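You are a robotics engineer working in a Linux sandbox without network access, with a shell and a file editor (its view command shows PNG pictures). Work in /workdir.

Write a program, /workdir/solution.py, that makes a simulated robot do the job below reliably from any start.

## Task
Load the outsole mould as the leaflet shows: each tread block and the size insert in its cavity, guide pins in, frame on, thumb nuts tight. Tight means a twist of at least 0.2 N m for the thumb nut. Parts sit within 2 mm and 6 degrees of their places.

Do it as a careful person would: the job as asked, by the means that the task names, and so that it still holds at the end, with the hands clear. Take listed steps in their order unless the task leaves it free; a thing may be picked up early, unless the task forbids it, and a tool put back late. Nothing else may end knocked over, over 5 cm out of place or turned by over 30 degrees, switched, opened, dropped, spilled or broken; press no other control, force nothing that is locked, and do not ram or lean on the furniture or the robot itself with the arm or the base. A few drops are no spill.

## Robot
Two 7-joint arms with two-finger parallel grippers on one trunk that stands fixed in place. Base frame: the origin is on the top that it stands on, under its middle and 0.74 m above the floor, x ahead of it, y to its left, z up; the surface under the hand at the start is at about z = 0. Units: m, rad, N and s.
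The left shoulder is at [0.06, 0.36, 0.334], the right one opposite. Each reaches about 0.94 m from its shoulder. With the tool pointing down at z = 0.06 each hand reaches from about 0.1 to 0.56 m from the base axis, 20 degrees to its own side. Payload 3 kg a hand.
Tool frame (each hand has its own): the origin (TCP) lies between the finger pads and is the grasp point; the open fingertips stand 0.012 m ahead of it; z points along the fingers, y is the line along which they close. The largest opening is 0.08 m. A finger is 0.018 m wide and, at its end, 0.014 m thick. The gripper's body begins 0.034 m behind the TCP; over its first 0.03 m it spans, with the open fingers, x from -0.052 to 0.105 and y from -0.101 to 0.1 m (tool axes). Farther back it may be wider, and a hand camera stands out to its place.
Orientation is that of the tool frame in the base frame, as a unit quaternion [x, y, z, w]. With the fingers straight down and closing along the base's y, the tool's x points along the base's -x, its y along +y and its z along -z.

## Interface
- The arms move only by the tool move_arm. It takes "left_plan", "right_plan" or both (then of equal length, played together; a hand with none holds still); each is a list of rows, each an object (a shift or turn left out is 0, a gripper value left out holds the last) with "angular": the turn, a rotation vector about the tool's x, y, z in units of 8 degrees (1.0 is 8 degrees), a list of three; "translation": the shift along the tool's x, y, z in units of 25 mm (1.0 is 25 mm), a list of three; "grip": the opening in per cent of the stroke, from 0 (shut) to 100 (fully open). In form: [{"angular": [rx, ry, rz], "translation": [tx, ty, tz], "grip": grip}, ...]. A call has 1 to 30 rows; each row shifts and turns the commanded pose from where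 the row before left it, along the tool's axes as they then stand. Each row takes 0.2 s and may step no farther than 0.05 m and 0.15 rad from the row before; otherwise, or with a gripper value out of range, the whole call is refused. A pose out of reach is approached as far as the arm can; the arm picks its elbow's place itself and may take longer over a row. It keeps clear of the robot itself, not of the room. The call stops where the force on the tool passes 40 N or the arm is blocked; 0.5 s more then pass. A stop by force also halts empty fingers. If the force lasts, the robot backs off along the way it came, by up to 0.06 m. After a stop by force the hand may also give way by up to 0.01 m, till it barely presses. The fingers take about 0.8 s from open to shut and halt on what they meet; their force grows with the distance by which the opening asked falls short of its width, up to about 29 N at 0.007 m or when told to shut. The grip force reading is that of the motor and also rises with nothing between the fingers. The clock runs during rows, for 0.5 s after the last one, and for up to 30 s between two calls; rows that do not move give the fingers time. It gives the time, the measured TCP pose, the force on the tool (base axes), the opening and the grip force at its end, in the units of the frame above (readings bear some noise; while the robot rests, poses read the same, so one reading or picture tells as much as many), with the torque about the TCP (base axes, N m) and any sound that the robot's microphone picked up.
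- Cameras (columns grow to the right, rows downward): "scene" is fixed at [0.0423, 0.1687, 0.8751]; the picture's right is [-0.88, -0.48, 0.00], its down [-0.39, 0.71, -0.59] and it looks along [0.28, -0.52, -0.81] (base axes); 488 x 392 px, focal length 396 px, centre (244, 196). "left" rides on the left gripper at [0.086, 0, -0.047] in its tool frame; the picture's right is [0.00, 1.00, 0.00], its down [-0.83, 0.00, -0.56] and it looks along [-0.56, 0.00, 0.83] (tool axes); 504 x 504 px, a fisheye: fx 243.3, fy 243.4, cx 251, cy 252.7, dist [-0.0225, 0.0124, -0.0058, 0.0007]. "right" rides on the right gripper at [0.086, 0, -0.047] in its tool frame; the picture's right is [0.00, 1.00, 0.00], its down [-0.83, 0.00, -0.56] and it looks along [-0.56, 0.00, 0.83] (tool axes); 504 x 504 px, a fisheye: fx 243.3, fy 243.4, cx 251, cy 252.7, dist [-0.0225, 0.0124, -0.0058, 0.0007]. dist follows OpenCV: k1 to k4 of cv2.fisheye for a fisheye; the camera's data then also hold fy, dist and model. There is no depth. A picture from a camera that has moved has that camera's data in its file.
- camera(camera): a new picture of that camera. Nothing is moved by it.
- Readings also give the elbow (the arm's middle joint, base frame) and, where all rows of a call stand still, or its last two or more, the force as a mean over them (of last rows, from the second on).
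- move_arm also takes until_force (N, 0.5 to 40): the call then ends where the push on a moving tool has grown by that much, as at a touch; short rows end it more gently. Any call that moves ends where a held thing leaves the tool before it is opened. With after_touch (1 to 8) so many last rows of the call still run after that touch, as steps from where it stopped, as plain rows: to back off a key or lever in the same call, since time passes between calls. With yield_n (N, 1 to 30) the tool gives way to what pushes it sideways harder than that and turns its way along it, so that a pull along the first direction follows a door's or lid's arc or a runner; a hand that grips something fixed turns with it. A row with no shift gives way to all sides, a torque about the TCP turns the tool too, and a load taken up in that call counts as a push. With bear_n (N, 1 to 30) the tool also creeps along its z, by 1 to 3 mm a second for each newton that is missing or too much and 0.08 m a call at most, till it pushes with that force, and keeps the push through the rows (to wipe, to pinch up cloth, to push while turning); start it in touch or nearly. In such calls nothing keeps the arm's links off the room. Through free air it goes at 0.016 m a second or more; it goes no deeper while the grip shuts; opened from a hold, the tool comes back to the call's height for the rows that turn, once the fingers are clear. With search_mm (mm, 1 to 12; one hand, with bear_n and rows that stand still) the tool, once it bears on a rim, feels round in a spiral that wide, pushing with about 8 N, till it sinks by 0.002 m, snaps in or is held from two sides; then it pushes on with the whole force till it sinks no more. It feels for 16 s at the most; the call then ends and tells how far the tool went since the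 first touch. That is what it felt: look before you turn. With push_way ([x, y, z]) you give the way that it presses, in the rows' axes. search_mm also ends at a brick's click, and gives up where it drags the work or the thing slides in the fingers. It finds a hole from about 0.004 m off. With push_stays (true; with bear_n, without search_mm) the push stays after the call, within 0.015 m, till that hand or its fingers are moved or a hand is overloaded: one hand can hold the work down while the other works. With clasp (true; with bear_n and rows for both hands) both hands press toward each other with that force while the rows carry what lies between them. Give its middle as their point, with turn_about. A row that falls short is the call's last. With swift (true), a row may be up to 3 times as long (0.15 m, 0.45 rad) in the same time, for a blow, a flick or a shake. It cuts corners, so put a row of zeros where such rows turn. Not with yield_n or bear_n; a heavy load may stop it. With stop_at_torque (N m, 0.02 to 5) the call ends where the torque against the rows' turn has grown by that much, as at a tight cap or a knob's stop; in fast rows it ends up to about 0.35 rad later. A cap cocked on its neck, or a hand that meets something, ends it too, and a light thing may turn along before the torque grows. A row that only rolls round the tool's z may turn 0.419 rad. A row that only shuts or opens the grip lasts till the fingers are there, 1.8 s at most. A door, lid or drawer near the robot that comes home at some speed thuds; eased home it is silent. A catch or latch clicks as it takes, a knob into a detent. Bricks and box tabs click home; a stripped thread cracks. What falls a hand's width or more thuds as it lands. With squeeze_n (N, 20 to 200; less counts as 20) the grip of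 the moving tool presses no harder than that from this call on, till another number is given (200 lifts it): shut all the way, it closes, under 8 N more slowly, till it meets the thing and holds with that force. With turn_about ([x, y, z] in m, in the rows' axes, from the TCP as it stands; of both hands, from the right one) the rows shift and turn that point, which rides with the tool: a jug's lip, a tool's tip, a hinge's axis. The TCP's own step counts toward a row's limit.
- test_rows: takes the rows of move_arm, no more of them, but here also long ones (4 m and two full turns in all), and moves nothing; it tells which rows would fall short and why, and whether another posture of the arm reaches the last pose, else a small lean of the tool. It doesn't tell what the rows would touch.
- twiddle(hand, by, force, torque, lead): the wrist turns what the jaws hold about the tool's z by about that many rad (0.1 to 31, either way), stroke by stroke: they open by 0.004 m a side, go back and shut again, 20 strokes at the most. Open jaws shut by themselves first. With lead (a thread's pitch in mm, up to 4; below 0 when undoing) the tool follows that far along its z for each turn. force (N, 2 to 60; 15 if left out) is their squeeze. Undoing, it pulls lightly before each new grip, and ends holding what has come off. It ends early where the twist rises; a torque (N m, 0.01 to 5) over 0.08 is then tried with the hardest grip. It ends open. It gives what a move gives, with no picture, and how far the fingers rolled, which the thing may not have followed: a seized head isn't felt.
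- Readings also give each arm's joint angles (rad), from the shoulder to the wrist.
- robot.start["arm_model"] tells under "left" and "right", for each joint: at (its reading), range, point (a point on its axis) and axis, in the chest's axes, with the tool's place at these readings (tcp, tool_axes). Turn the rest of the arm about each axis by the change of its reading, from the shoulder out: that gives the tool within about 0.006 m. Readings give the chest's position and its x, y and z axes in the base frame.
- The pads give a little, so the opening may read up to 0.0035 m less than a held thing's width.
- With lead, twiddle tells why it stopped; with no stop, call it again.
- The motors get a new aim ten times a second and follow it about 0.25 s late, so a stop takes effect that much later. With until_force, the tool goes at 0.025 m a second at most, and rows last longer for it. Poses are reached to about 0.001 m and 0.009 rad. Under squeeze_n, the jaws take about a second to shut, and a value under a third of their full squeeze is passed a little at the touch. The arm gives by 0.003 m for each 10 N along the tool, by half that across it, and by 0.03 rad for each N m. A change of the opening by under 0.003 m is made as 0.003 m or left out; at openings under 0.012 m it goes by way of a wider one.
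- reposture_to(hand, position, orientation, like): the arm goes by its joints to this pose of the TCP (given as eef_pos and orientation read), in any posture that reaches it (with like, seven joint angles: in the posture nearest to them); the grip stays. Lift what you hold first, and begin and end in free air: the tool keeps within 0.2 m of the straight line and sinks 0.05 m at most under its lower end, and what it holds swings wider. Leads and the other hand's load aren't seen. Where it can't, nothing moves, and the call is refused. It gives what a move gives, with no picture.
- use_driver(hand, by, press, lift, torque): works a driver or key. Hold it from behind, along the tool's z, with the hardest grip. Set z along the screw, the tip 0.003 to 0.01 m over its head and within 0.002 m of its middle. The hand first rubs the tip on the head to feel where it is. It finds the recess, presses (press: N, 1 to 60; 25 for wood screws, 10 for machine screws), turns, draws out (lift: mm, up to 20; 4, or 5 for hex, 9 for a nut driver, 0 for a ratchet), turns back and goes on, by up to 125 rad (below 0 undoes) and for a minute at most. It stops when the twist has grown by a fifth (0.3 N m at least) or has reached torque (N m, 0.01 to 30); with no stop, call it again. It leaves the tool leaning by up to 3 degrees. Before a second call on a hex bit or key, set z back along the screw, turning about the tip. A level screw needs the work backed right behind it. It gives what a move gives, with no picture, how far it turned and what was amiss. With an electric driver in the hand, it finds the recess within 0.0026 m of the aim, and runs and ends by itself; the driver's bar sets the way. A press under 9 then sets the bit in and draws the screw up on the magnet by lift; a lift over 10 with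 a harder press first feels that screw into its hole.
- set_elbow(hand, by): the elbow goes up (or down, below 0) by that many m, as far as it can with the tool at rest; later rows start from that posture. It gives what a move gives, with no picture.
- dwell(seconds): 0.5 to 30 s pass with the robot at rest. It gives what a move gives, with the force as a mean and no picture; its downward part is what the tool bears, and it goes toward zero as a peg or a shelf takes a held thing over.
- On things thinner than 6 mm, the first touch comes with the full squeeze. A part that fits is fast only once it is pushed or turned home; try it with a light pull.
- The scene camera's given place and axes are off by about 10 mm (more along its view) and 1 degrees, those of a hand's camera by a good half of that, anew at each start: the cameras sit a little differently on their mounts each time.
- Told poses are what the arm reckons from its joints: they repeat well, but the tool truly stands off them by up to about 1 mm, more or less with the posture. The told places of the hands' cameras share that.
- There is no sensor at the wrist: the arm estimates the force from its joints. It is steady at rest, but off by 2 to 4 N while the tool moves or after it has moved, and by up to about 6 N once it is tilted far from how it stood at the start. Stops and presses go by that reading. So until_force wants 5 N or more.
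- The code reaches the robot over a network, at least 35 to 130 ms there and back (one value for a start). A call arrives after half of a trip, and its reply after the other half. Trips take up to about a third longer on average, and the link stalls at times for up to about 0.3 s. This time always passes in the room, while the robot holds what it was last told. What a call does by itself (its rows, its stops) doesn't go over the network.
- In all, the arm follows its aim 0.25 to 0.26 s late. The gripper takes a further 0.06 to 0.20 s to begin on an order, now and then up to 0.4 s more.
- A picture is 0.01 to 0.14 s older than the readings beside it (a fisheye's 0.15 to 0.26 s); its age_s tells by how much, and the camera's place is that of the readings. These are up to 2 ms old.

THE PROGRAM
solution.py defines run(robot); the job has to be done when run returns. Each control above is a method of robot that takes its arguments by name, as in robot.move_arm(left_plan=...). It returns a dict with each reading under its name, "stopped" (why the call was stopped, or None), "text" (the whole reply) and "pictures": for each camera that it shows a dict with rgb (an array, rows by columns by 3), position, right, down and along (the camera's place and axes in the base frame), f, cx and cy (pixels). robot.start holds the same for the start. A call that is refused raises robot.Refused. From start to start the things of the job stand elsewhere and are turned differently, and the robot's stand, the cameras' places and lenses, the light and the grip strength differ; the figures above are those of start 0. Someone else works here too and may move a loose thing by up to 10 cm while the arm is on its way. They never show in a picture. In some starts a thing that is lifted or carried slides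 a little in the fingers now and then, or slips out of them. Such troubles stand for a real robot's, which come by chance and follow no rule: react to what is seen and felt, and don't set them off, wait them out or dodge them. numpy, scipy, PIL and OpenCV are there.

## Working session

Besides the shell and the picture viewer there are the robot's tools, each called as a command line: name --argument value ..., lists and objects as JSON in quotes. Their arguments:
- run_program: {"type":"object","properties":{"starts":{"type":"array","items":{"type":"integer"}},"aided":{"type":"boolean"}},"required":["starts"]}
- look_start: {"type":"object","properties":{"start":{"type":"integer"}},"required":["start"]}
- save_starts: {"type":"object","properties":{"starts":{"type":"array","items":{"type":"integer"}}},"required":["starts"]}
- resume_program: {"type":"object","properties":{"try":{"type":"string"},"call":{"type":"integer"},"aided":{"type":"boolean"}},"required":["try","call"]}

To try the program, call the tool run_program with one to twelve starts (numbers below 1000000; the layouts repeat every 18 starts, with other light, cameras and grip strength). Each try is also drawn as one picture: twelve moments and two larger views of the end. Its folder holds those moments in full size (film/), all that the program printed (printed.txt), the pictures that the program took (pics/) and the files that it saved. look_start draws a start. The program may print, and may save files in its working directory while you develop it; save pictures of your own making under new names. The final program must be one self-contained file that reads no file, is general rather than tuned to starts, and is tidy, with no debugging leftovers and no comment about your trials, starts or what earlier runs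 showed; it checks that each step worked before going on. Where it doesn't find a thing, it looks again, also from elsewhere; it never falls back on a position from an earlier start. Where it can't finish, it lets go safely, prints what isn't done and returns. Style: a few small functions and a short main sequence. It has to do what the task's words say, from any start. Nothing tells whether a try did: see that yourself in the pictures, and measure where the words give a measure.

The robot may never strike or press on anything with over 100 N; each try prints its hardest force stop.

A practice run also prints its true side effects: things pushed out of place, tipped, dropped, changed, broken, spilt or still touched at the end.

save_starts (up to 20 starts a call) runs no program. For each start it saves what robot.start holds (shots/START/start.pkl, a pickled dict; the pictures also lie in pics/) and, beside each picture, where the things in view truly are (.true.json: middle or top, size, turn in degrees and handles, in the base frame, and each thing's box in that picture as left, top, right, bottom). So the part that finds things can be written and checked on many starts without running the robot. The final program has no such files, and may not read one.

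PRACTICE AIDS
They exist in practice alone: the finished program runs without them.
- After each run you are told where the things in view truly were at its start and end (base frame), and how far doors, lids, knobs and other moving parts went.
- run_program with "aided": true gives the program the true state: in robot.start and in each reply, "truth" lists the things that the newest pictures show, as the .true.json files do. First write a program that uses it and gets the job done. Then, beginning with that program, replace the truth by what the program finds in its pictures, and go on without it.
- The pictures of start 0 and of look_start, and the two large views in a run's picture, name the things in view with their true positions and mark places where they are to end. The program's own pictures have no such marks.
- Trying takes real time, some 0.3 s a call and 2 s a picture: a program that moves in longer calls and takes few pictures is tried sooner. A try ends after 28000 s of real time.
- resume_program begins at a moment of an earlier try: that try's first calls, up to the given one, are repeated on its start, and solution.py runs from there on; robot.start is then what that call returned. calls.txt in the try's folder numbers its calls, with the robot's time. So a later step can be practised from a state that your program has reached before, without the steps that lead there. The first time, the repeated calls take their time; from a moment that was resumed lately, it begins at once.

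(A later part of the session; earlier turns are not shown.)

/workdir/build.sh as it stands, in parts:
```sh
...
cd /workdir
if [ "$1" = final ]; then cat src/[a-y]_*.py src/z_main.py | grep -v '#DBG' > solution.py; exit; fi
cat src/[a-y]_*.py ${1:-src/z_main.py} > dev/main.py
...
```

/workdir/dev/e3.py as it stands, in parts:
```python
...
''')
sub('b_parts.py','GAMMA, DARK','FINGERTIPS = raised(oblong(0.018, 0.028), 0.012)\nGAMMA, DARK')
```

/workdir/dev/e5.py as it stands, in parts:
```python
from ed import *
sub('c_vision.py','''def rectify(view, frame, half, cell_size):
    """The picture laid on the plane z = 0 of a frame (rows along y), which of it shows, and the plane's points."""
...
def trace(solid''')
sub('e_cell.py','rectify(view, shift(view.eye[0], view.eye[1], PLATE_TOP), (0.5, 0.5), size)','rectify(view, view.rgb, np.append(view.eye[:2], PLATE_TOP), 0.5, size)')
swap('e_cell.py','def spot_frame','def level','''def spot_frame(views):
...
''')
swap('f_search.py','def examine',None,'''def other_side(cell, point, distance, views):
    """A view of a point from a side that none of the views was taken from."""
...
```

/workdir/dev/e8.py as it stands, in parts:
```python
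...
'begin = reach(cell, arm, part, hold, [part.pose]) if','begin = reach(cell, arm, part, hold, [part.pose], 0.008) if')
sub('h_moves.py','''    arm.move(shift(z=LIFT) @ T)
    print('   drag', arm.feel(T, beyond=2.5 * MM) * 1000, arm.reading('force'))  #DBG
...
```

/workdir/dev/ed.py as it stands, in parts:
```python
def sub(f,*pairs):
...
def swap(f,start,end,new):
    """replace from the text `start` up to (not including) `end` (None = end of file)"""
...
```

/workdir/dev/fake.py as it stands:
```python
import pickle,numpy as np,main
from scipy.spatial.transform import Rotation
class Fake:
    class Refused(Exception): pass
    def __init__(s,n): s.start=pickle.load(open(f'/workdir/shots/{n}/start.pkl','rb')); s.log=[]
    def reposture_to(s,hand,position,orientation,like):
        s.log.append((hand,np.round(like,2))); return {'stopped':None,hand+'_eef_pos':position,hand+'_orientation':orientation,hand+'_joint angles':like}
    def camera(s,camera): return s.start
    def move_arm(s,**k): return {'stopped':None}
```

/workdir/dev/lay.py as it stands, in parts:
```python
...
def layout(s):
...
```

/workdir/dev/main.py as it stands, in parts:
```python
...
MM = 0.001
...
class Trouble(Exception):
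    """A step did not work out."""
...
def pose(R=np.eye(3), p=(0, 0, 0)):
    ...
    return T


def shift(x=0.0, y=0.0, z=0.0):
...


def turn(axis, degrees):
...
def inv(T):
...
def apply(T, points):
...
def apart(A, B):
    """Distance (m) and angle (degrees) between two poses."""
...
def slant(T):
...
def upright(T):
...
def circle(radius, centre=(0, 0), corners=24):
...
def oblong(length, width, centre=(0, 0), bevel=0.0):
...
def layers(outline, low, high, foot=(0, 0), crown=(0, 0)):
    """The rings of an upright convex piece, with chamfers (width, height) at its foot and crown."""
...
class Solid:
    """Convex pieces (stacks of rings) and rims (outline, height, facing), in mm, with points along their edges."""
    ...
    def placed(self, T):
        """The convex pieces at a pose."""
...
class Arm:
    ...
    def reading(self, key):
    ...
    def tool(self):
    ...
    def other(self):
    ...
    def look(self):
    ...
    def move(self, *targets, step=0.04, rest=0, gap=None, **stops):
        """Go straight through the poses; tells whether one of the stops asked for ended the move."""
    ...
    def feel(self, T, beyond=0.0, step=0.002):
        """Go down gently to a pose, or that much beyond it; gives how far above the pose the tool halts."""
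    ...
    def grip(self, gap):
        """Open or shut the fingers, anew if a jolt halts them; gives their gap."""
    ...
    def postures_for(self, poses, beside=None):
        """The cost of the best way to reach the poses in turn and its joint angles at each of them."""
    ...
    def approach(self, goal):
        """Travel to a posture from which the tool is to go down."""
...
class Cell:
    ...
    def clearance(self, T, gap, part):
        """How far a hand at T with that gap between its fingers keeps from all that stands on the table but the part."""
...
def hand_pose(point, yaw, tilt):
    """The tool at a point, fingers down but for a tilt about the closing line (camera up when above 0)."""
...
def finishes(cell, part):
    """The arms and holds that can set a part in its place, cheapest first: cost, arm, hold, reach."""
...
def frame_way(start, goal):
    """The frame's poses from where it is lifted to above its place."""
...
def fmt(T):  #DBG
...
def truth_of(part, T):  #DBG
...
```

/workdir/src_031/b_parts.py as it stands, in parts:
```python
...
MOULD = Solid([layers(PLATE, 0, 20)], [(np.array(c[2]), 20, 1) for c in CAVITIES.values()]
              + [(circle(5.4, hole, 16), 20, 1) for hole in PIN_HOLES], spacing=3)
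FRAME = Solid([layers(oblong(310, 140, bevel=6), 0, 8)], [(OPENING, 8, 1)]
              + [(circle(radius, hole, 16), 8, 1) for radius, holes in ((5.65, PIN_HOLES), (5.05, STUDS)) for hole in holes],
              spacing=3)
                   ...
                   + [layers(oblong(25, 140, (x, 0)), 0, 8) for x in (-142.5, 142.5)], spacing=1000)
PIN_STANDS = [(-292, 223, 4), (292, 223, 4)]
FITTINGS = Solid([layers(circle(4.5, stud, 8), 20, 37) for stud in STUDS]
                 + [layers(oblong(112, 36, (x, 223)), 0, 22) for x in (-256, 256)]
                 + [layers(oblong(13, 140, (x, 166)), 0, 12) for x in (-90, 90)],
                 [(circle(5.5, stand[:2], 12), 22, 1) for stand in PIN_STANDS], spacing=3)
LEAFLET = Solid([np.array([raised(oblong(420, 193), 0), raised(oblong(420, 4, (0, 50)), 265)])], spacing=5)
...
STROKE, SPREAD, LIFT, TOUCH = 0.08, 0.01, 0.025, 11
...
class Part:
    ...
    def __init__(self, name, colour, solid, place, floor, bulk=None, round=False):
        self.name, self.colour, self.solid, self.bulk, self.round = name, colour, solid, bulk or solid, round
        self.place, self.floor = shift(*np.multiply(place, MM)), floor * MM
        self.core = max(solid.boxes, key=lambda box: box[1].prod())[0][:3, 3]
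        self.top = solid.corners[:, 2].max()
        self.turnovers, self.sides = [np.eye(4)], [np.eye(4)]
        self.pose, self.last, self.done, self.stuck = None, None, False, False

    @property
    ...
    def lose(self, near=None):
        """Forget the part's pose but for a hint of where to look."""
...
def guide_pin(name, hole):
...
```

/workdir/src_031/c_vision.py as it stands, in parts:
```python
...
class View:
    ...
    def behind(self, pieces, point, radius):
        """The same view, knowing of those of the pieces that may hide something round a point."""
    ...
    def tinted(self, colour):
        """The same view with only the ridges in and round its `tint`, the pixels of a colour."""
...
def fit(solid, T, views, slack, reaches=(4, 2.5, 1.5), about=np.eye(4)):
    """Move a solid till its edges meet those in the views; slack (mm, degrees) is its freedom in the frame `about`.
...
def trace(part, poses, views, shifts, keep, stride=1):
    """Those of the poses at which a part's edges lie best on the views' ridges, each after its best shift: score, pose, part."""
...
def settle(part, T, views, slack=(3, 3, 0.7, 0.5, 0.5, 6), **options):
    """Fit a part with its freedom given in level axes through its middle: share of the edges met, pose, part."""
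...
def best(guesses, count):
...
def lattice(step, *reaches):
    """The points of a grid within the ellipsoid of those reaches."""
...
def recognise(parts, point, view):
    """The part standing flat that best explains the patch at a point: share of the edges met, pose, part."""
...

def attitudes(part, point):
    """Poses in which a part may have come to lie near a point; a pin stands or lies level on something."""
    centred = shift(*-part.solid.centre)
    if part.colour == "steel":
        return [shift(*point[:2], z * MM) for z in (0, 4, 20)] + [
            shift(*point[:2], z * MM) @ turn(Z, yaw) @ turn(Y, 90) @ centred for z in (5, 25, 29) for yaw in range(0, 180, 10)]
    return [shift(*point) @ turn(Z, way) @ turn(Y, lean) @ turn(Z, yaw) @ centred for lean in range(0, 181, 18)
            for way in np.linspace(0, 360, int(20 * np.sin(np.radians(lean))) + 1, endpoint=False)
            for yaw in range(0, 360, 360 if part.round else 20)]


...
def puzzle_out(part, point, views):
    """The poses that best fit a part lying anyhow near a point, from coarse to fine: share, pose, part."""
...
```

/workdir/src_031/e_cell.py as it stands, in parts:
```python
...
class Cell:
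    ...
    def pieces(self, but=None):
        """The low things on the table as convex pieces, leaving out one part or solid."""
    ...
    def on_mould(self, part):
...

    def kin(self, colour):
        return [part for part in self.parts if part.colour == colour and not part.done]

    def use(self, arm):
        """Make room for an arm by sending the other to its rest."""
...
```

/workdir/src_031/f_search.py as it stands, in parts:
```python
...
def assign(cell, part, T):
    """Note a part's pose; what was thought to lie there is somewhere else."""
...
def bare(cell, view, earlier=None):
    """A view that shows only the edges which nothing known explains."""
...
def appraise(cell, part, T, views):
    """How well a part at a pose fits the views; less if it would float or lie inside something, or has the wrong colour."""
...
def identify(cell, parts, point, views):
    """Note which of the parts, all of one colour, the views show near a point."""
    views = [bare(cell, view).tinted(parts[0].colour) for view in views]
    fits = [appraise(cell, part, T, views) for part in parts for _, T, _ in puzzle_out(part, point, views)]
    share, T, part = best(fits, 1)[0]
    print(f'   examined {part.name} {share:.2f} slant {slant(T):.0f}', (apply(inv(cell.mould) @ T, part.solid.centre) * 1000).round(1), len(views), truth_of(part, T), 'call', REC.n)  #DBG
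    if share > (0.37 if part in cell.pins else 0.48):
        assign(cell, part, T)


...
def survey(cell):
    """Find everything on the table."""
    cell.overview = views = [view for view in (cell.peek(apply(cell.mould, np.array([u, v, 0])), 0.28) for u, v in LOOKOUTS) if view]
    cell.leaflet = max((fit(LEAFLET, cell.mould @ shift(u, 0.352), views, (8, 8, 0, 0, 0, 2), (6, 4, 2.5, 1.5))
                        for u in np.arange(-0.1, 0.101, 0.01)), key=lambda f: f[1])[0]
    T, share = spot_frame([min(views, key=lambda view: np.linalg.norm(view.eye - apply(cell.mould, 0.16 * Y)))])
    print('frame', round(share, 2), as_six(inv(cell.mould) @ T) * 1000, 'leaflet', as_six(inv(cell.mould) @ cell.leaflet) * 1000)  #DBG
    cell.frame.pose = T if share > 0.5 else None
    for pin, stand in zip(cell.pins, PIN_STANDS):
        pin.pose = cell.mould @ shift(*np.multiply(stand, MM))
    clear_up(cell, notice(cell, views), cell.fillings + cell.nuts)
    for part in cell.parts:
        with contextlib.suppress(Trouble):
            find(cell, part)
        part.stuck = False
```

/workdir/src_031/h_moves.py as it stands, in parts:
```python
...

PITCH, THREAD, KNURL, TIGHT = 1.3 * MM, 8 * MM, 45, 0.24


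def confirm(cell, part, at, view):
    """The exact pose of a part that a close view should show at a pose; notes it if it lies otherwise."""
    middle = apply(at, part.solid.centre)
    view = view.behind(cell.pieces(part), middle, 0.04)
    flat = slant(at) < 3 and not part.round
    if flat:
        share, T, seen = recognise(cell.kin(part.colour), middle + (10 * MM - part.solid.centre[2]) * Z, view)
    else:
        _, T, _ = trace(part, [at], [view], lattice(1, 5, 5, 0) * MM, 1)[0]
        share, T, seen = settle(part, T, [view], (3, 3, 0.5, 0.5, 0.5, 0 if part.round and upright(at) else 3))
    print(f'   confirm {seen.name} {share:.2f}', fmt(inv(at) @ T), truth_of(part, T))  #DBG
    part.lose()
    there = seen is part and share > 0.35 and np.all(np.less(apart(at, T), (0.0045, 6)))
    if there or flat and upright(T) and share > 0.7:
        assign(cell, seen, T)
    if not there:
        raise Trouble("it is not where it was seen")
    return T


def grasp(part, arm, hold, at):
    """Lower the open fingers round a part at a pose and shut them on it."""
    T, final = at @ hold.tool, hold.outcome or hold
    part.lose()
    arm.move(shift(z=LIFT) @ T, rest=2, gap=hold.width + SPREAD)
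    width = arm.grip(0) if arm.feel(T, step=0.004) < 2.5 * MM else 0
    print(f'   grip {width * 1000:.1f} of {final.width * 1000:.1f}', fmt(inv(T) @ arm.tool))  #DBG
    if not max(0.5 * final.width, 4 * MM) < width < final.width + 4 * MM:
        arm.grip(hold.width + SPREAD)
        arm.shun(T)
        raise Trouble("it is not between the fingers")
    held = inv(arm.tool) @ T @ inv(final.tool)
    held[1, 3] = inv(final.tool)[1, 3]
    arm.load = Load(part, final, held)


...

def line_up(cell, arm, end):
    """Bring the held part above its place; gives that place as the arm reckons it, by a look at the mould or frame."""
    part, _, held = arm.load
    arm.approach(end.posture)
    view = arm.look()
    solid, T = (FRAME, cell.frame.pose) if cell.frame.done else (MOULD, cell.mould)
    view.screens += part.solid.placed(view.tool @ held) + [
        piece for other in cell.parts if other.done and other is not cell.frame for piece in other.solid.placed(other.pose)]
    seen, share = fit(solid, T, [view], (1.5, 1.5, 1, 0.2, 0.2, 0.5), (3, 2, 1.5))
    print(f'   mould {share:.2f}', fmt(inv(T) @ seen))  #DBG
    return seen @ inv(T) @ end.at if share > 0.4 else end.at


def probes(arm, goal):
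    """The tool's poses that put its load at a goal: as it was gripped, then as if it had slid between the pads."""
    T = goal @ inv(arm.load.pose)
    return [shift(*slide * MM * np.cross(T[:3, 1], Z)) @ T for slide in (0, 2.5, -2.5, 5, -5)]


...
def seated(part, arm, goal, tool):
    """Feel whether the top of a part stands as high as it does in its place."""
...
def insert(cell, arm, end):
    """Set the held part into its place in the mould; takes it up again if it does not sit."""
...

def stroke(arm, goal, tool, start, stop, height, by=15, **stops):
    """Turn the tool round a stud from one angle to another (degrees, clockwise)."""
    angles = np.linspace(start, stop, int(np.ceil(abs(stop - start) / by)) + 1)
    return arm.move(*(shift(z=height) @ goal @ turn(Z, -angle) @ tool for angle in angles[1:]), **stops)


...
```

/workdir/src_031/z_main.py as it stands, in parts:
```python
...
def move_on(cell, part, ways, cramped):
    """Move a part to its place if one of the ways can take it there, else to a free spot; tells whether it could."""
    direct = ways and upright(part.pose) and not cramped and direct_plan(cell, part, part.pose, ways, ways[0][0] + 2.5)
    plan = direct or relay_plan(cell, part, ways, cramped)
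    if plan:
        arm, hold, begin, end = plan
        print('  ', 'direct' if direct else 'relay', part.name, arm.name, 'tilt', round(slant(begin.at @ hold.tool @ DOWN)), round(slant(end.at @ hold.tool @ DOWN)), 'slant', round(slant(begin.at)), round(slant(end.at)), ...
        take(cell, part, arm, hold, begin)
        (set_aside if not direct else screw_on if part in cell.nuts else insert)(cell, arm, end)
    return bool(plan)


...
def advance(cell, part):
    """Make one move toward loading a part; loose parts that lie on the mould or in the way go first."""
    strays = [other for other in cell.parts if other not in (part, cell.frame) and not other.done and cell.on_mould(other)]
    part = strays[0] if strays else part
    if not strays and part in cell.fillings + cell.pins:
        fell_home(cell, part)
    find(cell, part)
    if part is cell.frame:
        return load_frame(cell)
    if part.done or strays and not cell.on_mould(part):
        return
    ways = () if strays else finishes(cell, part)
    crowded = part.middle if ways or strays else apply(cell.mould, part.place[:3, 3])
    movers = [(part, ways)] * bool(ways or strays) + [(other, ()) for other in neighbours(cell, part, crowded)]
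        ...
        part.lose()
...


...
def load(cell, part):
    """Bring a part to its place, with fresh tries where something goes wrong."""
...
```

```bash
cd /workdir && grep -E "thumb nut (call|left|right)|tight" runs/029_start5[23]/log.txt | cut -c1-130 | tail -24
```

```text
runs/029_start52/log.txt:far thumb nut call 386 t 658
runs/029_start52/log.txt:   direct far thumb nut left tilt 2 0 slant 2 0 width 26 0.0 0.3 0.8 210
runs/029_start52/log.txt:near thumb nut call 453 t 797
runs/029_start52/log.txt:   relay near thumb nut left tilt 22 60 slant 88 6 width 26 0.0 0.4 1.4 
runs/029_start52/log.txt:near thumb nut call 466 t 823
runs/029_start52/log.txt:   direct near thumb nut left tilt 0 0 slant 0 0 width 26 0.0 0.3 1.1 210
runs/029_start52/log.txt:near thumb nut call 475 t 838
runs/029_start52/log.txt:   relay near thumb nut right tilt 22 60 slant 180 98 width 26 0.0 0.5 1.6 
runs/029_start52/log.txt:near thumb nut call 497 t 887
runs/029_start52/log.txt:   relay near thumb nut left tilt 0 54 slant 54 0 width 26 0.0 0.3 1.0 
runs/029_start52/log.txt:near thumb nut call 520 t 932
runs/029_start52/log.txt:   direct near thumb nut right tilt 0 0 slant 0 0 width 26 0.0 0.3 1.1 210
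runs/029_start53/log.txt:far thumb nut call 454 t 783
runs/029_start53/log.txt:   direct far thumb nut right tilt 27 28 slant 1 0 width 26 1.1 0.3 1.3 150
runs/029_start53/log.txt:near thumb nut call 546 t 1027
runs/029_start53/log.txt:   direct near thumb nut left tilt 22 22 slant 0 0 width 26 0.9 0.4 1.9 60
runs/029_start53/log.txt:near thumb nut: it does not come tight on the frame
```

```bash
cd /workdir && python dev/n2.py 029_start52 392 453 left 2 | cut -c1-170; echo; python dev/n2.py 029_start53 460 546 right 3 | cut -c1-170; echo;  python dev/n2.py 029_start53 552 720 left 6 | cut -c1-170; echo; python dev/n2.py 031_start36 410 491 left 3 | cut -c1-170
```

```text
395 1 cmd [432.2 -68.1  19.3] tilt 1.7 err(tool) [ 0.4  0.3 -0.2] [ 0.  -0.1 -0. ] gap 0.0256 [1.5, -1.2, 1.7] None
409 1 cmd [301.  -44.9  52.9] tilt 0.2 err(tool) [-0.9  0.3 -0.3] [-0.3  0.2 -0.3] gap 0.0363 [0.4, -0.2, 1.1] None
411 1 cmd [301.  -44.9  52.1] tilt 0.2 err(tool) [ 0.7 -0.1 -0.5] [ 0.1  0.1 -0.1] gap 0.026 [-2.2, 1.5, 2.4] None
417 1 cmd [301.  -44.9  51.4] tilt 0.2 err(tool) [0.6 0.1 0.4] [-0.4  0.2  0.3] gap 0.0365 [-0.7, -0.3, 0.8] None
419 1 cmd [301.  -44.9  50.6] tilt 0.2 err(tool) [ 0.7 -0.1  0. ] [ 0.2  0.4 -0.1] gap 0.026 [-0.4, -1.0, -0.4] None
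425 1 cmd [301.  -44.9  49.9] tilt 0.2 err(tool) [0.5 0.3 0.8] [-0.4  0.1  0.4] gap 0.0363 [-0.3, 1.1, 0.6] None
427 1 cmd [301.  -44.9  49.1] tilt 0.2 err(tool) [ 0.7 -0.   0. ] [-0.   0.3 -0.3] gap 0.0246 [-2.2, 0.5, -0.2] None
433 1 cmd [301.  -44.9  48.3] tilt 0.2 err(tool) [-0.   0.6 -0.2] [-0.2 -0.  -0. ] gap 0.0363 [0.3, 0.5, -0.1] None
435 1 cmd [301.  -44.9  47.6] tilt 0.2 err(tool) [ 1.  -0.  -0.1] [ 0.1  0.2 -0.4] gap 0.0262 [0.3, -0.6, 0.8] None
441 1 cmd [301.  -44.9  47.2] tilt 0.2 err(tool) [-0.7  0.1  0.1] [-0.3  0.2 -0. ] gap 0.0365 [-1.0, 0.3, 0.4] None
443 1 cmd [301.  -44.9  47.2] tilt 0.2 err(tool) [ 0.2 -0.1 -0.2] [ 0.3  0.3 -0.1] gap 0.026 [0.7, 1.3, 0.8] None
449 1 cmd [300.5 -45.2  47. ] tilt 0.0 err(tool) [ 0. -0.  0.] [ 0.   0.  -0.5] gap 0.0365 [-0.4, -0.1, 1.4] None
452 1 cmd [300.6 -45.4  67.2] tilt 0.1 err(tool) [0.2 0.1 0.6] [ 0.2 -0.3 -0.5] gap 0.0 [-1.1, 0.2, 0.7] None

460 1 cmd [ 423.9 -569.2   91.6] tilt 27.0 err(tool) [0.3 0.  0. ] [0.  0.2 0.1] gap 0.0359 [-0.6, 1.1, 1.1] None
480 1 cmd [ 302.1 -342.    55.2] tilt 27.8 err(tool) [ 1.1 -0.3 -0.3] [-0.1  0.5 -0. ] gap 0.0258 [-5.0, 2.6, 3.0] None
482 1 cmd [ 300.5 -348.1   55.2] tilt 28.3 err(tool) [0.7 0.4 0.1] [ 0.1 -0.   0.1] gap 0.0365 [-0.4, 0.1, 1.0] None
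492 1 cmd [ 302.1 -342.    53.6] tilt 27.8 err(tool) [ 1.6 -0.3  0.7] [-0.2  0.5 -0.2] gap 0.0245 [-14.7, 5.3, 4.5] None
494 1 cmd [ 300.5 -348.1   53.6] tilt 28.3 err(tool) [1.8 0.2 1.4] [0.3 0.1 0.2] gap 0.0367 [0.9, 3.6, 0.2] None
504 1 cmd [ 303.3 -342.8   52. ] tilt 28.0 err(tool) [0.7 1.1 1.1] [-0.2  0.   0.1] gap 0.0255 [-7.1, 5.9, -0.7] None
506 1 cmd [ 301.7 -348.9   52. ] tilt 28.0 err(tool) [ 1.5 -0.9  1.6] [ 0.1  0.6 -0.1] gap 0.0367 [1.2, 2.0, 0.1] None
516 1 cmd [ 303.3 -342.8   50.4] tilt 28.0 err(tool) [1.2 1.2 1.6] [-0.1  0.3 -0.5] gap 0.0247 [-14.0, 3.7, 3.1] None
518 1 cmd [ 302.  -344.8   49.3] tilt 28.6 err(tool) [0. 0. 0.] [ 0. -0.  0.] gap 0.0367 [0.1, 1.5, -0.6] None
528 1 cmd [ 303.3 -342.8   49.8] tilt 28.0 err(tool) [0.8 1.2 0.7] [-0.3  0.4 -0.4] gap 0.0245 [-9.3, 0.7, 1.6] None
530 1 cmd [ 301.7 -348.9   49.8] tilt 28.0 err(tool) [ 1.6 -0.8  1.7] [ 0.6  0.3 -0.5] gap 0.0367 [-0.3, 2.5, 1.2] None
540 1 cmd [ 303.3 -342.8   49.8] tilt 28.0 err(tool) [-0.6  1.1  0.3] [ 0.3  0.  -0.1] gap 0.0258 [-2.1, 3.7, -0.3] None
542 1 cmd [ 303.3 -342.2   49.3] tilt 28.2 err(tool) [ 0.3 -0.1  0.4] [-0.3  0.2  0.3] gap 0.0367 [0.3, -0.3, 1.2] None

555 1 cmd [ 393.4 -158.5   21.5] tilt 21.7 err(tool) [-0.3  0.1 -0.6] [-0.1 -0.1 -0.1] gap 0.0245 [0.8, 0.6, -0.8] None
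586 1 cmd [ 192.2 -305.6   55.3] tilt 22.0 err(tool) [ 1.9 -1.2 -0.3] [ 0.2  0.1 -0.2] gap 0.0367 [0.0, -1.0, -0.9] None
588 1 cmd [ 190.9 -303.3   55.1] tilt 22.2 err(tool) [ 1.3 -0.  -0.3] [-0.   0.2 -0.2] gap 0.026 [-2.6, 1.0, 1.2] None
610 1 cmd [ 192.7 -305.9   54. ] tilt 21.9 err(tool) [ 0.7 -0.   0.1] [ 0.1  0.  -0. ] gap 0.0367 [0.2, -1.1, -2.0] None
612 1 cmd [ 191.4 -303.6   53.8] tilt 22.0 err(tool) [-0.  -0.4  0.1] [-0.1 -0.  -0.3] gap 0.026 [-0.8, -0.9, 0.4] None
634 1 cmd [ 192.7 -305.9   52.7] tilt 21.9 err(tool) [ 1.8 -1.2 -0.6] [-0.1 -0.1 -0.5] gap 0.0367 [0.9, 0.1, -1.0] None
636 1 cmd [ 191.4 -303.6   52.5] tilt 22.0 err(tool) [ 1.1 -0.5 -0.6] [ 0.2  0.1 -0.5] gap 0.0258 [-3.6, 1.0, 1.6] None
658 1 cmd [ 192.7 -305.9   51.4] tilt 21.9 err(tool) [ 1.1 -1.  -0.2] [ 0.1  0.  -0.3] gap 0.0367 [0.1, 0.2, -0.7] None
660 1 cmd [ 191.4 -303.6   51.2] tilt 22.0 err(tool) [ 0.1 -0.6 -0.6] [ 0.1 -0.2 -0.2] gap 0.0258 [-1.5, 1.0, 0.1] None
682 1 cmd [ 192.7 -305.9   50.1] tilt 21.9 err(tool) [ 0.2 -0.1 -0.1] [-0.1  0.  -0.1] gap 0.0367 [2.2, -0.1, -1.5] None
684 1 cmd [ 191.4 -303.6   49.9] tilt 22.0 err(tool) [-0.3 -0.5 -0.1] [-0.1 -0.1 -0.2] gap 0.026 [-3.5, 2.8, 0.5] None
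706 1 cmd [ 192.7 -305.9   49.9] tilt 21.9 err(tool) [ 0.8 -0.8 -0.5] [-0.1 -0.2 -0.5] gap 0.0367 [0.7, -0.9, -0.5] None
708 1 cmd [ 191.4 -303.6   49.9] tilt 22.0 err(tool) [ 0.5 -0.7 -1.1] [-0.  -0.1 -0.4] gap 0.0258 [-2.9, 1.5, -1.3] None

412 1 cmd [ 181.6 -146.7   20.8] tilt 10.6 err(tool) [0.3 0.4 0.1] [ 0.1  0.1 -0.1] gap 0.026 [2.4, 0.9, 4.8] None
431 1 cmd [ 301.  -347.5   53.7] tilt 12.0 err(tool) [-1.5 -0.8  0.5] [ 0.1 -0.3  0.1] gap 0.0363 [1.9, -2.8, 1.5] None
433 1 cmd [ 299.9 -345.    53.2] tilt 12.0 err(tool) [ 0.8 -0.3  0.3] [ 0.2 -0.1  0.1] gap 0.0244 [2.9, -2.6, 1.7] None
443 1 cmd [ 301.  -347.5   52.2] tilt 12.0 err(tool) [-0.6 -1.   0.5] [-0.  -0.3 -0.1] gap 0.0363 [1.2, -0.7, 1.6] None
445 1 cmd [ 299.9 -345.    51.8] tilt 12.0 err(tool) [ 1.2  0.1 -1.1] [ 0.1  0.1 -0. ] gap 0.0244 [-0.4, -0.8, 2.5] None
455 1 cmd [ 301.  -347.5   50.8] tilt 12.0 err(tool) [-0.7 -0.8  0.3] [ 0.1 -0.   0.1] gap 0.0363 [3.9, -0.3, 1.7] None
457 1 cmd [ 299.9 -345.    50.3] tilt 12.0 err(tool) [ 1.4  0.2 -1.5] [0.3 0.1 0. ] gap 0.0244 [-1.4, 1.7, 2.5] None
467 1 cmd [ 301.  -347.5   49.3] tilt 12.0 err(tool) [-1.  -0.8 -0.6] [ 0.1 -0.3 -0. ] gap 0.0363 [2.2, 0.8, 1.6] None
469 1 cmd [ 299.9 -345.    48.8] tilt 12.0 err(tool) [ 1.7 -0.1 -1.7] [ 0.4 -0.1  0.1] gap 0.0244 [-3.3, -0.2, 3.6] None
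481 1 cmd [ 301.  -347.5   48.2] tilt 12.0 err(tool) [-0.4 -0.8 -0.1] [ 0.1 -0.2  0.1] gap 0.0363 [1.8, 0.1, 1.3] None
483 1 cmd [ 299.9 -345.    48.2] tilt 12.0 err(tool) [ 2.3  0.1 -1.5] [ 0.1 -0.1 -0.1] gap 0.0244 [-6.6, 0.4, 2.4] None
```

```bash
cd /workdir && cat dev/ed.py && python - <<'E'
import sys; sys.path.insert(0,'dev')
from ed import *
swap('h_moves.py','def confirm(','def grasp(','''def confirm(cell, part, at, view):
    """The exact pose of a part that a close view should show at a pose; notes it if it lies otherwise."""
    middle = apply(at, part.solid.centre)
    view = view.behind(cell.pieces(part), middle, 0.04)
    stand = cell.stand_under(part, middle)
    if stand is not None and upright(at):
        share, T, seen = in_stand(part, stand, view)
        T = pose(at[:3, :3], T[:3, 3])
    else:
        _, T, _ = trace(part, [at], [view], lattice(1, 5, 5, 0) * MM, 1)[0]
        share, T, seen = settle(part, T, [view], (3, 3, 0.5, 0.5, 0.5, 0 if part.round and upright(at) else 3))
    flat = slant(at) < 3 and not part.round
    if flat:
        rival = recognise(cell.kin(part.colour), middle + (10 * MM - part.solid.centre[2]) * Z, view)
        share, T, seen = rival if rival[0] > share + 0.08 else (share, T, seen)
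    print(f'   confirm {seen.name} {share:.2f}', fmt(inv(at) @ T), truth_of(part, T))  #DBG
    part.lose()
    there = seen is part and share > 0.35 and np.all(np.less(apart(at, T), (0.0045 + 0.003 * (stand is not None), 6)))
    if there or flat and upright(T) and share > 0.7:
        assign(cell, seen, T)
    if not there:
        raise Trouble("it is not where it was seen")
    return T


''')
swap('h_moves.py','def line_up(','def probes(','''def line_up(cell, arm, end):
    """Bring the hand above a place; gives that place as the arm reckons it, by a look at the mould or frame."""
    arm.approach(end.posture)
    view = arm.look()
    solid, T = (FRAME, cell.frame.pose) if cell.frame.done else (MOULD, cell.mould)
    things = [(other.solid, other.pose) for other in cell.parts if (other.done or other.turned) and other is not cell.frame]
    things += [(arm.load.part.solid, view.tool @ arm.load.pose)] if arm.load else []
    view.screens += [piece for other, at in things for piece in other.placed(at)]
    seen, share = fit(solid, T, [view], (1.5, 1.5, 1, 0.2, 0.2, 0.5), (3, 2, 1.5))
    print(f'   mould {share:.2f}', fmt(inv(T) @ seen))  #DBG
    return seen @ inv(T) @ end.at if share > 0.4 else end.at


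''')
s=open('src/h_moves.py').read()
s=s[:s.index('def stroke(')]+'''def stroke(arm, goal, tool, start, stop, height, by=15, **options):
    """Turn the tool round a stud from one angle to another (degrees, clockwise)."""
    angles = np.linspace(start, stop, int(np.ceil(abs(stop - start) / by)) + 1)
    return arm.move(*(shift(z=height) @ goal @ turn(Z, -angle) @ tool for angle in angles[1:]), **options)


def start_thread(cell, arm, end):
    """Set the held nut on its stud and turn it till it resists a light pull."""
    nut, hold, _ = arm.load
    goal = line_up(cell, arm, end)
    tries = probes(arm, goal)
    arm.move(shift(z=LIFT) @ tries[0])
    for T in tries:
        arm.move(shift(z=THREAD + 6 * MM) @ T, step=0.02)
        arm.feel(shift(z=THREAD) @ T, beyond=1.5 * MM)
        print('   down', fmt(inv(goal) @ arm.tool @ arm.load.pose), arm.reading('force'), truth_of(arm.load.part, goal))  #DBG
        stroke(arm, goal, inv(goal) @ T, 0, end.sweep, THREAD - 1.5 * MM)
        low = arm.tool[2, 3]
        arm.move(shift(z=5.5 * MM) @ arm.aim, step=0.002)
        print('   pull', round((arm.tool[2, 3] - low) * 1000, 1), arm.reading('force'), truth_of(arm.load.part, goal))  #DBG
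        if arm.tool[2, 3] - low < 2.5 * MM:
            nut.pose, nut.turned = end.at, end.sweep
            arm.move(shift(z=-4.5 * MM) @ arm.aim)
            arm.grip(hold.width + SPREAD)
            stroke(arm, goal, hold.tool, end.sweep, 0, LIFT)
            return
        stroke(arm, goal, inv(goal) @ T, end.sweep, 0, THREAD + 6 * MM)
    raise Trouble("it does not take the thread")


def creep(arm, goal, tool, sweep):
    """Turn a nut bit by bit till the wrist meets the torque or the fingers ride over its knurls: angle, whether so."""
    gap = arm.gap
    for angle in range(15, sweep + 1, 15):
        stopped = stroke(arm, goal, tool, angle - 15, angle, 0, by=5, stop_at_torque=TIGHT)
        print('   creep', angle, stopped, round((arm.gap - gap) * 1000, 1), fmt(inv(goal @ turn(Z, -angle) @ tool) @ arm.tool), arm.reading('force'), arm.reading('ft_torque')[2])  #DBG
        if stopped or abs(arm.gap - gap) > 0.7 * MM:
            return angle, True
    return angle, False


def run_down(nut, arm, goal, hold, sweep):
    """Turn a nut stroke by stroke till it holds firm in three grips running; gives the last angle."""
    firm = 0
    while firm < 3:
        height = max(THREAD - 1.5 * MM - PITCH * nut.turned / 360, 0)
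        arm.grip(0)
        if height > 0:
            angle = sweep
            stroke(arm, goal, hold.tool, 0, sweep, height)
            print('   stroke', round(arm.gap * 1000, 1), fmt(inv(shift(z=height) @ goal @ turn(Z, -angle) @ hold.tool) @ arm.tool), arm.reading('force'), arm.reading('ft_torque')[2])  #DBG
            goal = shift(*GIVE * arm.reading("force").clip(-12, 12) * (X + Y)) @ goal
        else:
            angle, holds_firm = creep(arm, goal, hold.tool, sweep)
            firm = (firm + 1) * holds_firm
        nut.turned += angle
        arm.grip(hold.width + SPREAD)
        if nut.turned > 12 * 360:
            nut.stuck = True
            raise Trouble("it does not come tight")
        if firm < 3:
            stroke(arm, goal, hold.tool, angle, 0, max(height - PITCH * sweep / 360, 0), rest=2)
    print('   tight after', nut.turned)  #DBG
    return angle


def tighten(cell, nut):
    """Turn a nut that is on its stud tight, and feel that it has come down on the frame."""
    for _, arm, hold, end in finishes(cell, nut)[:1]:
        cell.use(arm)
        goal = line_up(cell, arm, end)
        arm.move(shift(z=LIFT) @ goal @ hold.tool, rest=2, gap=hold.width + SPREAD)
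        arm.feel(shift(z=max(THREAD - 1.5 * MM - PITCH * nut.turned / 360, 0)) @ goal @ hold.tool, step=0.004)
        angle = run_down(nut, arm, goal, hold, end.sweep)
        nut.done = seated(nut, arm, goal, goal @ turn(Z, -angle) @ hold.tool)
    if not nut.done:
        raise Trouble("it is not down on the frame")
'''
s=s.replace("PITCH, THREAD, KNURL, TIGHT = 1.3 * MM, 8 * MM, 45, 0.24","PITCH, THREAD, TIGHT, GIVE = 1.3 * MM, 8 * MM, 0.45, 0.05 * MM")
open('src/h_moves.py','w').write(s)
sub('z_main.py','screw_on if','start_thread if')
sub('z_main.py','''    strays = [other for other in cell.parts if other not in (part, cell.frame) and not other.done and cell.on_mould(other)]
''','''    if part.turned:
        return tighten(cell, part)
    strays = [other for other in cell.parts if other not in (part, cell.frame) and not other.done and cell.on_mould(other)]
''')
sub('b_parts.py','''        self.pose, self.last, self.done, self.stuck = None, None, False, False
''','''        self.pose, self.last, self.turned, self.done, self.stuck = None, None, 0, False, False
''')
sub('b_parts.py','''PIN_STANDS = [(-292, 223, 4), (292, 223, 4)]
''','''PIN_STANDS = [shift(-0.292, 0.2232, 0.004) @ turn(Z, 180), shift(0.292, 0.2232, 0.004)]
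STAND = Solid([layers(oblong(110, 36, (-32, 0)), -4, 14)], spacing=3)
''','''[layers(oblong(112, 36, (x, 223)), 0, 22) for x in (-256, 256)]''','''[layers(oblong(110, 36, (x, 223.2)), 0, 18) for x in (-260, 260)]''',
'''[(circle(5.5, stand[:2], 12), 22, 1) for stand in PIN_STANDS]''','''[(circle(5.5, stand[:2, 3] / MM, 12), 18, 1) for stand in PIN_STANDS]''')
sub('f_search.py','''cell.mould @ shift(*np.multiply(stand, MM))''','''cell.mould @ stand''',
'''    views = [bare(cell, view).tinted(parts[0].colour) for view in views]
    fits = [appraise(cell, part, T, views) for part in parts for _, T, _ in puzzle_out(part, point, views)]
''','''    stand = cell.stand_under(parts[0], point)
    fits = [] if stand is None else [(np.median([in_stand(parts[0], stand, view)[0] for view in views]), stand, parts[0])]
    views = [bare(cell, view).tinted(parts[0].colour) for view in views]
    fits += [appraise(cell, part, T, views) for part in parts for _, T, _ in puzzle_out(part, point, views)]
''')
sub('c_vision.py','''def attitudes(''','''def in_stand(pin, stand, view):
    """Fit a pin that stands in a stand, going by the plainer edges of the stand: share, pose, pin."""
    T = fit(STAND, stand, [view], (3, 3, 0.3, 0, 0, 0.3), (5, 3, 1.5))[0]
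    view = view.behind(STAND.placed(T), T[:3, 3], 0.04)
    return best([settle(pin, shift(*by) @ T, [view], (1, 1, 0.1, 0, 0, 0), reaches=(1.5, 1.5)) for by in lattice(1, 1, 1, 0) * MM], 1)[0]


def attitudes(''')
sub('e_cell.py','''    def kin(self''','''    def stand_under(self, part, point):
        """Where a pin would stand in a stand close to a point, if the part is a pin and there is such a stand."""
        near = [self.mould @ T for T in PIN_STANDS if np.linalg.norm((apply(inv(self.mould @ T), point))[:2]) < 0.03]
        return near[0] if near and part in self.pins else None

    def kin(self''')
E
./build.sh; cat > dev/c7.py <<'E'
from at import *
data=pickle.load(open('/workdir/dev/pinviews.pkl','rb')); pin=guide_pin('p',(0,0)); pos=[];neg=[]
for run,name,mould,at,v in data:
    st=mould@PIN_STANDS['toe' in name]
    s,T,_=in_stand(pin,st,v); pos.append((round(s,2),round(np.linalg.norm(T[:3,3]-st[:3,3])*1000,1)))
    T=fit(STAND, st, [v], (3, 3, 0.3, 0, 0, 0.3), (5, 3, 1.5))[0]; v2=v.behind(STAND.placed(T),T[:3,3],.04)
    neg.append(max(best([settle(pin, shift(*by) @ T@shift(u,w), [v2], (1, 1, 0.1, 0, 0, 0), reaches=(1.5, 1.5)) for by in lattice(1, 1, 1, 0) * MM], 1)[0][0] for u,w in ((-0.045,0),(-0.06,0))))
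print(sorted(pos)); print(np.sort(neg).round(2))
E
cd dev && OMP_NUM_THREADS=1 python c7.py | sed 's/np.float64//g'
```

```text
def sub(f,*pairs):
    f='/workdir/src/'+f; s=open(f).read()
    for a,b in zip(pairs[::2],pairs[1::2]):
        assert a in s,(f,a)
        s=s.replace(a,b)
    open(f,'w').write(s)
def swap(f,start,end,new):
    """replace from the text `start` up to (not including) `end` (None = end of file)"""
    f='/workdir/src/'+f; s=open(f).read(); a=s.index(start); b=len(s) if end is None else s.index(end,a+1)
    open(f,'w').write(s[:a]+new+s[b:])
[((0.49), (1.6)), ((0.7), (1.5)), ((0.72), (0.4)), ((0.73), (1.2)), ((0.74), (0.9)), ((0.75), (1.0)), ((0.76), (0.4)), ((0.76), (0.5)), ((0.76), (1.5)), ((0.77), (0.2)), ((0.78), (0.1)), ((0.78), (1.1)), ((0.79), (0.2)), ((0.79), (0.7)), ((0.79), (2.3)), ((0.8), (1.3)), ((0.81), (0.9)), ((0.81), (1.7)), ((0.81), (2.1)), ((0.84), (0.4)), ((0.84), (2.3)), ((0.84), (2.4)), ((0.86), (0.3)), ((0.86), (0.5))]
[0.   0.   0.   0.   0.02 0.08 0.09 0.1  0.13 0.13 0.14 0.16 0.16 0.2  0.23 0.26 0.3  0.32 0.38 0.43 0.51 0.59 0.6  0.62]
```

```bash
cd /workdir && cat dev/lay.py; cat > dev/f1.py <<'E'
from lay import *
import time
for s in (12,10,15,4,0,3):
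    cell=layout(s)
    for p in cell.fillings+cell.pins: p.pose,p.done=cell.mould@p.place,True
    goal=cell.mould@cell.frame.place; start=cell.frame.pose
    print('layout',s,goal[:2,3].round(3))
    for arm,rail in zip(cell.arms,END_RAILS):
        out=[]
        for yaw in (90,270):
            for tilt in (-22,-12,0,15,28,38,48,58):
                tool=shift(*rail + 9 * MM * np.sin(np.radians(abs(tilt))) * Z) @ hand_pose((0, 0, 0), yaw, tilt) @ shift(z=-0.012)
                way = [shift(z=0.07) @ start, start, *frame_way(start, goal), shift(z=0.01) @ goal]
                c=arm.postures_for([T@tool for T in way])[0]
                if np.isfinite(c): out.append((yaw,tilt,round(c,1),round(cell.clearance(start@tool,RAIL_WIDTH+SPREAD,cell.frame)*1000,1)))
        print('  ',arm.name,str(out).replace('np.float64',''))
E
cd dev && OMP_NUM_THREADS=1 python f1.py
```

```text
from sv import *
import fake,truth
SZ={(39,35,'o'):'far heel block',(41,34,'b'):'far breast block',(41,31,'b'):'near heel block',(39,35,'g'):'near breast block',(41,42,'o'):'far waist block',(41,47,'b'):'far ball block',(43,48,'b'):'near waist block',(37,50,'g'):'near ball block',(34,47,'g'):'far front block',(37,42,'b'):'near front block',(28,64,'o'):'toe block',(22,34,'b'):'size insert'}
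def name_of(t): return SZ.get((round(t['size'][0]*1000),round(t['size'][1]*1000),t['name'][0]))
def layout(s):
    tr=truths(s) if s in STARTS else truth.things(s)
    cell=Cell(fake.Fake(s)); cell.mould=shift(.245,truth.Y0[s])@turn(Z,-90); cell.leaflet=cell.mould@shift({0:.027,2:-.021,5:.013}.get(s,0),.353)
    P={p.name:p for p in cell.parts}; nuts=iter(cell.nuts)
    for t in tr:
        p=P.get(name_of(t)) or (next(nuts) if t['name']=='thumb nut' else cell.frame if 'frame' in t['name'] else None)
        if p: p.pose=shift(*t['centre'])@turn(Z,t['yaw'])@turn(X,t['tilt'])@shift(*-p.solid.centre)
    for pin,st in zip(cell.pins,PIN_STANDS): pin.pose=cell.mould@shift(*np.multiply(st,MM))
    return cellTraceback (most recent call last):
  File "/workdir/dev/f1.py", line 4, in <module>
    cell=layout(s)
  File "/workdir/dev/lay.py", line 12, in layout
    for pin,st in zip(cell.pins,PIN_STANDS): pin.pose=cell.mould@shift(*np.multiply(st,MM))
                                                                 ~~~~~^^^^^^^^^^^^^^^^^^^^^
TypeError: shift() takes from 0 to 3 positional arguments but 4 were given
```

```bash
cd /workdir/dev && sed -i 's/cell.mould@shift(\*np.multiply(st,MM))/cell.mould@st/' lay.py && OMP_NUM_THREADS=1 python f1.py
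```

```text
layout 12 [ 0.24 -0.3 ]
   left [(90, -22, (0.5), (-12.9)), (90, -12, (0.4), (-0.9)), (90, 0, (0.3), (12.7)), (90, 15, (0.3), (12.7)), (90, 28, (0.4), (12.7)), (270, 0, (0.5), (4.3)), (270, 15, (0.4), (12.7)), (270, 28, (0.6), (12.7)), (270, 38, (0.6), (12.7)), (270, 48, (0.8), (10.0))]
   right [(90, 28, (0.8), (12.5))]
layout 10 [ 0.24 -0.25]
   left [(90, -22, (0.5), (-11.6)), (90, -12, (0.4), (-3.8)), (90, 0, (0.3), (13.0)), (90, 15, (0.3), (17.7)), (90, 28, (0.3), (16.1)), (270, 0, (0.4), (14.1)), (270, 15, (0.4), (17.7)), (270, 28, (0.5), (17.7)), (270, 38, (0.7), (12.7)), (270, 48, (0.8), (1.2))]
   right [(90, 28, (0.9), (7.5))]
layout 15 [ 0.24 -0.2 ]
   left [(90, -22, (0.7), (-17.4)), (90, -12, (0.4), (-5.8)), (90, 0, (0.4), (10.7)), (90, 15, (0.3), (10.7)), (90, 28, (0.4), (10.7)), (270, 0, (0.4), (9.6)), (270, 15, (0.5), (10.7)), (270, 28, (0.7), (10.7)), (270, 38, (0.8), (10.7))]
   right [(90, 28, (1.0), (14.5))]
layout 4 [ 0.24 -0.15]
   left [(90, -12, (0.5), (-0.9)), (90, 0, (0.4), (12.7)), (90, 15, (0.4), (12.7)), (90, 28, (0.4), (12.7)), (270, 0, (0.5), (4.3)), (270, 15, (0.6), (12.7)), (270, 28, (0.8), (12.7))]
   right [(90, 28, (0.7), (11.9))]
layout 0 [ 0.24 -0.35]
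   left [(90, 0, (0.3), (12.7)), (90, 15, (0.4), (12.7)), (90, 28, (0.4), (12.7)), (270, 0, (0.5), (4.3))]
   right [(90, 15, (1.0), (12.5)), (90, 28, (0.8), (12.5))]
layout 3 [ 0.24 -0.05]
   left [(90, 0, (0.6), (14.6)), (90, 15, (0.4), (14.5)), (90, 28, (0.5), (14.5)), (270, 0, (0.8), (6.6))]
   right [(90, 15, (0.8), (10.5)), (90, 28, (0.7), (10.5))]
```

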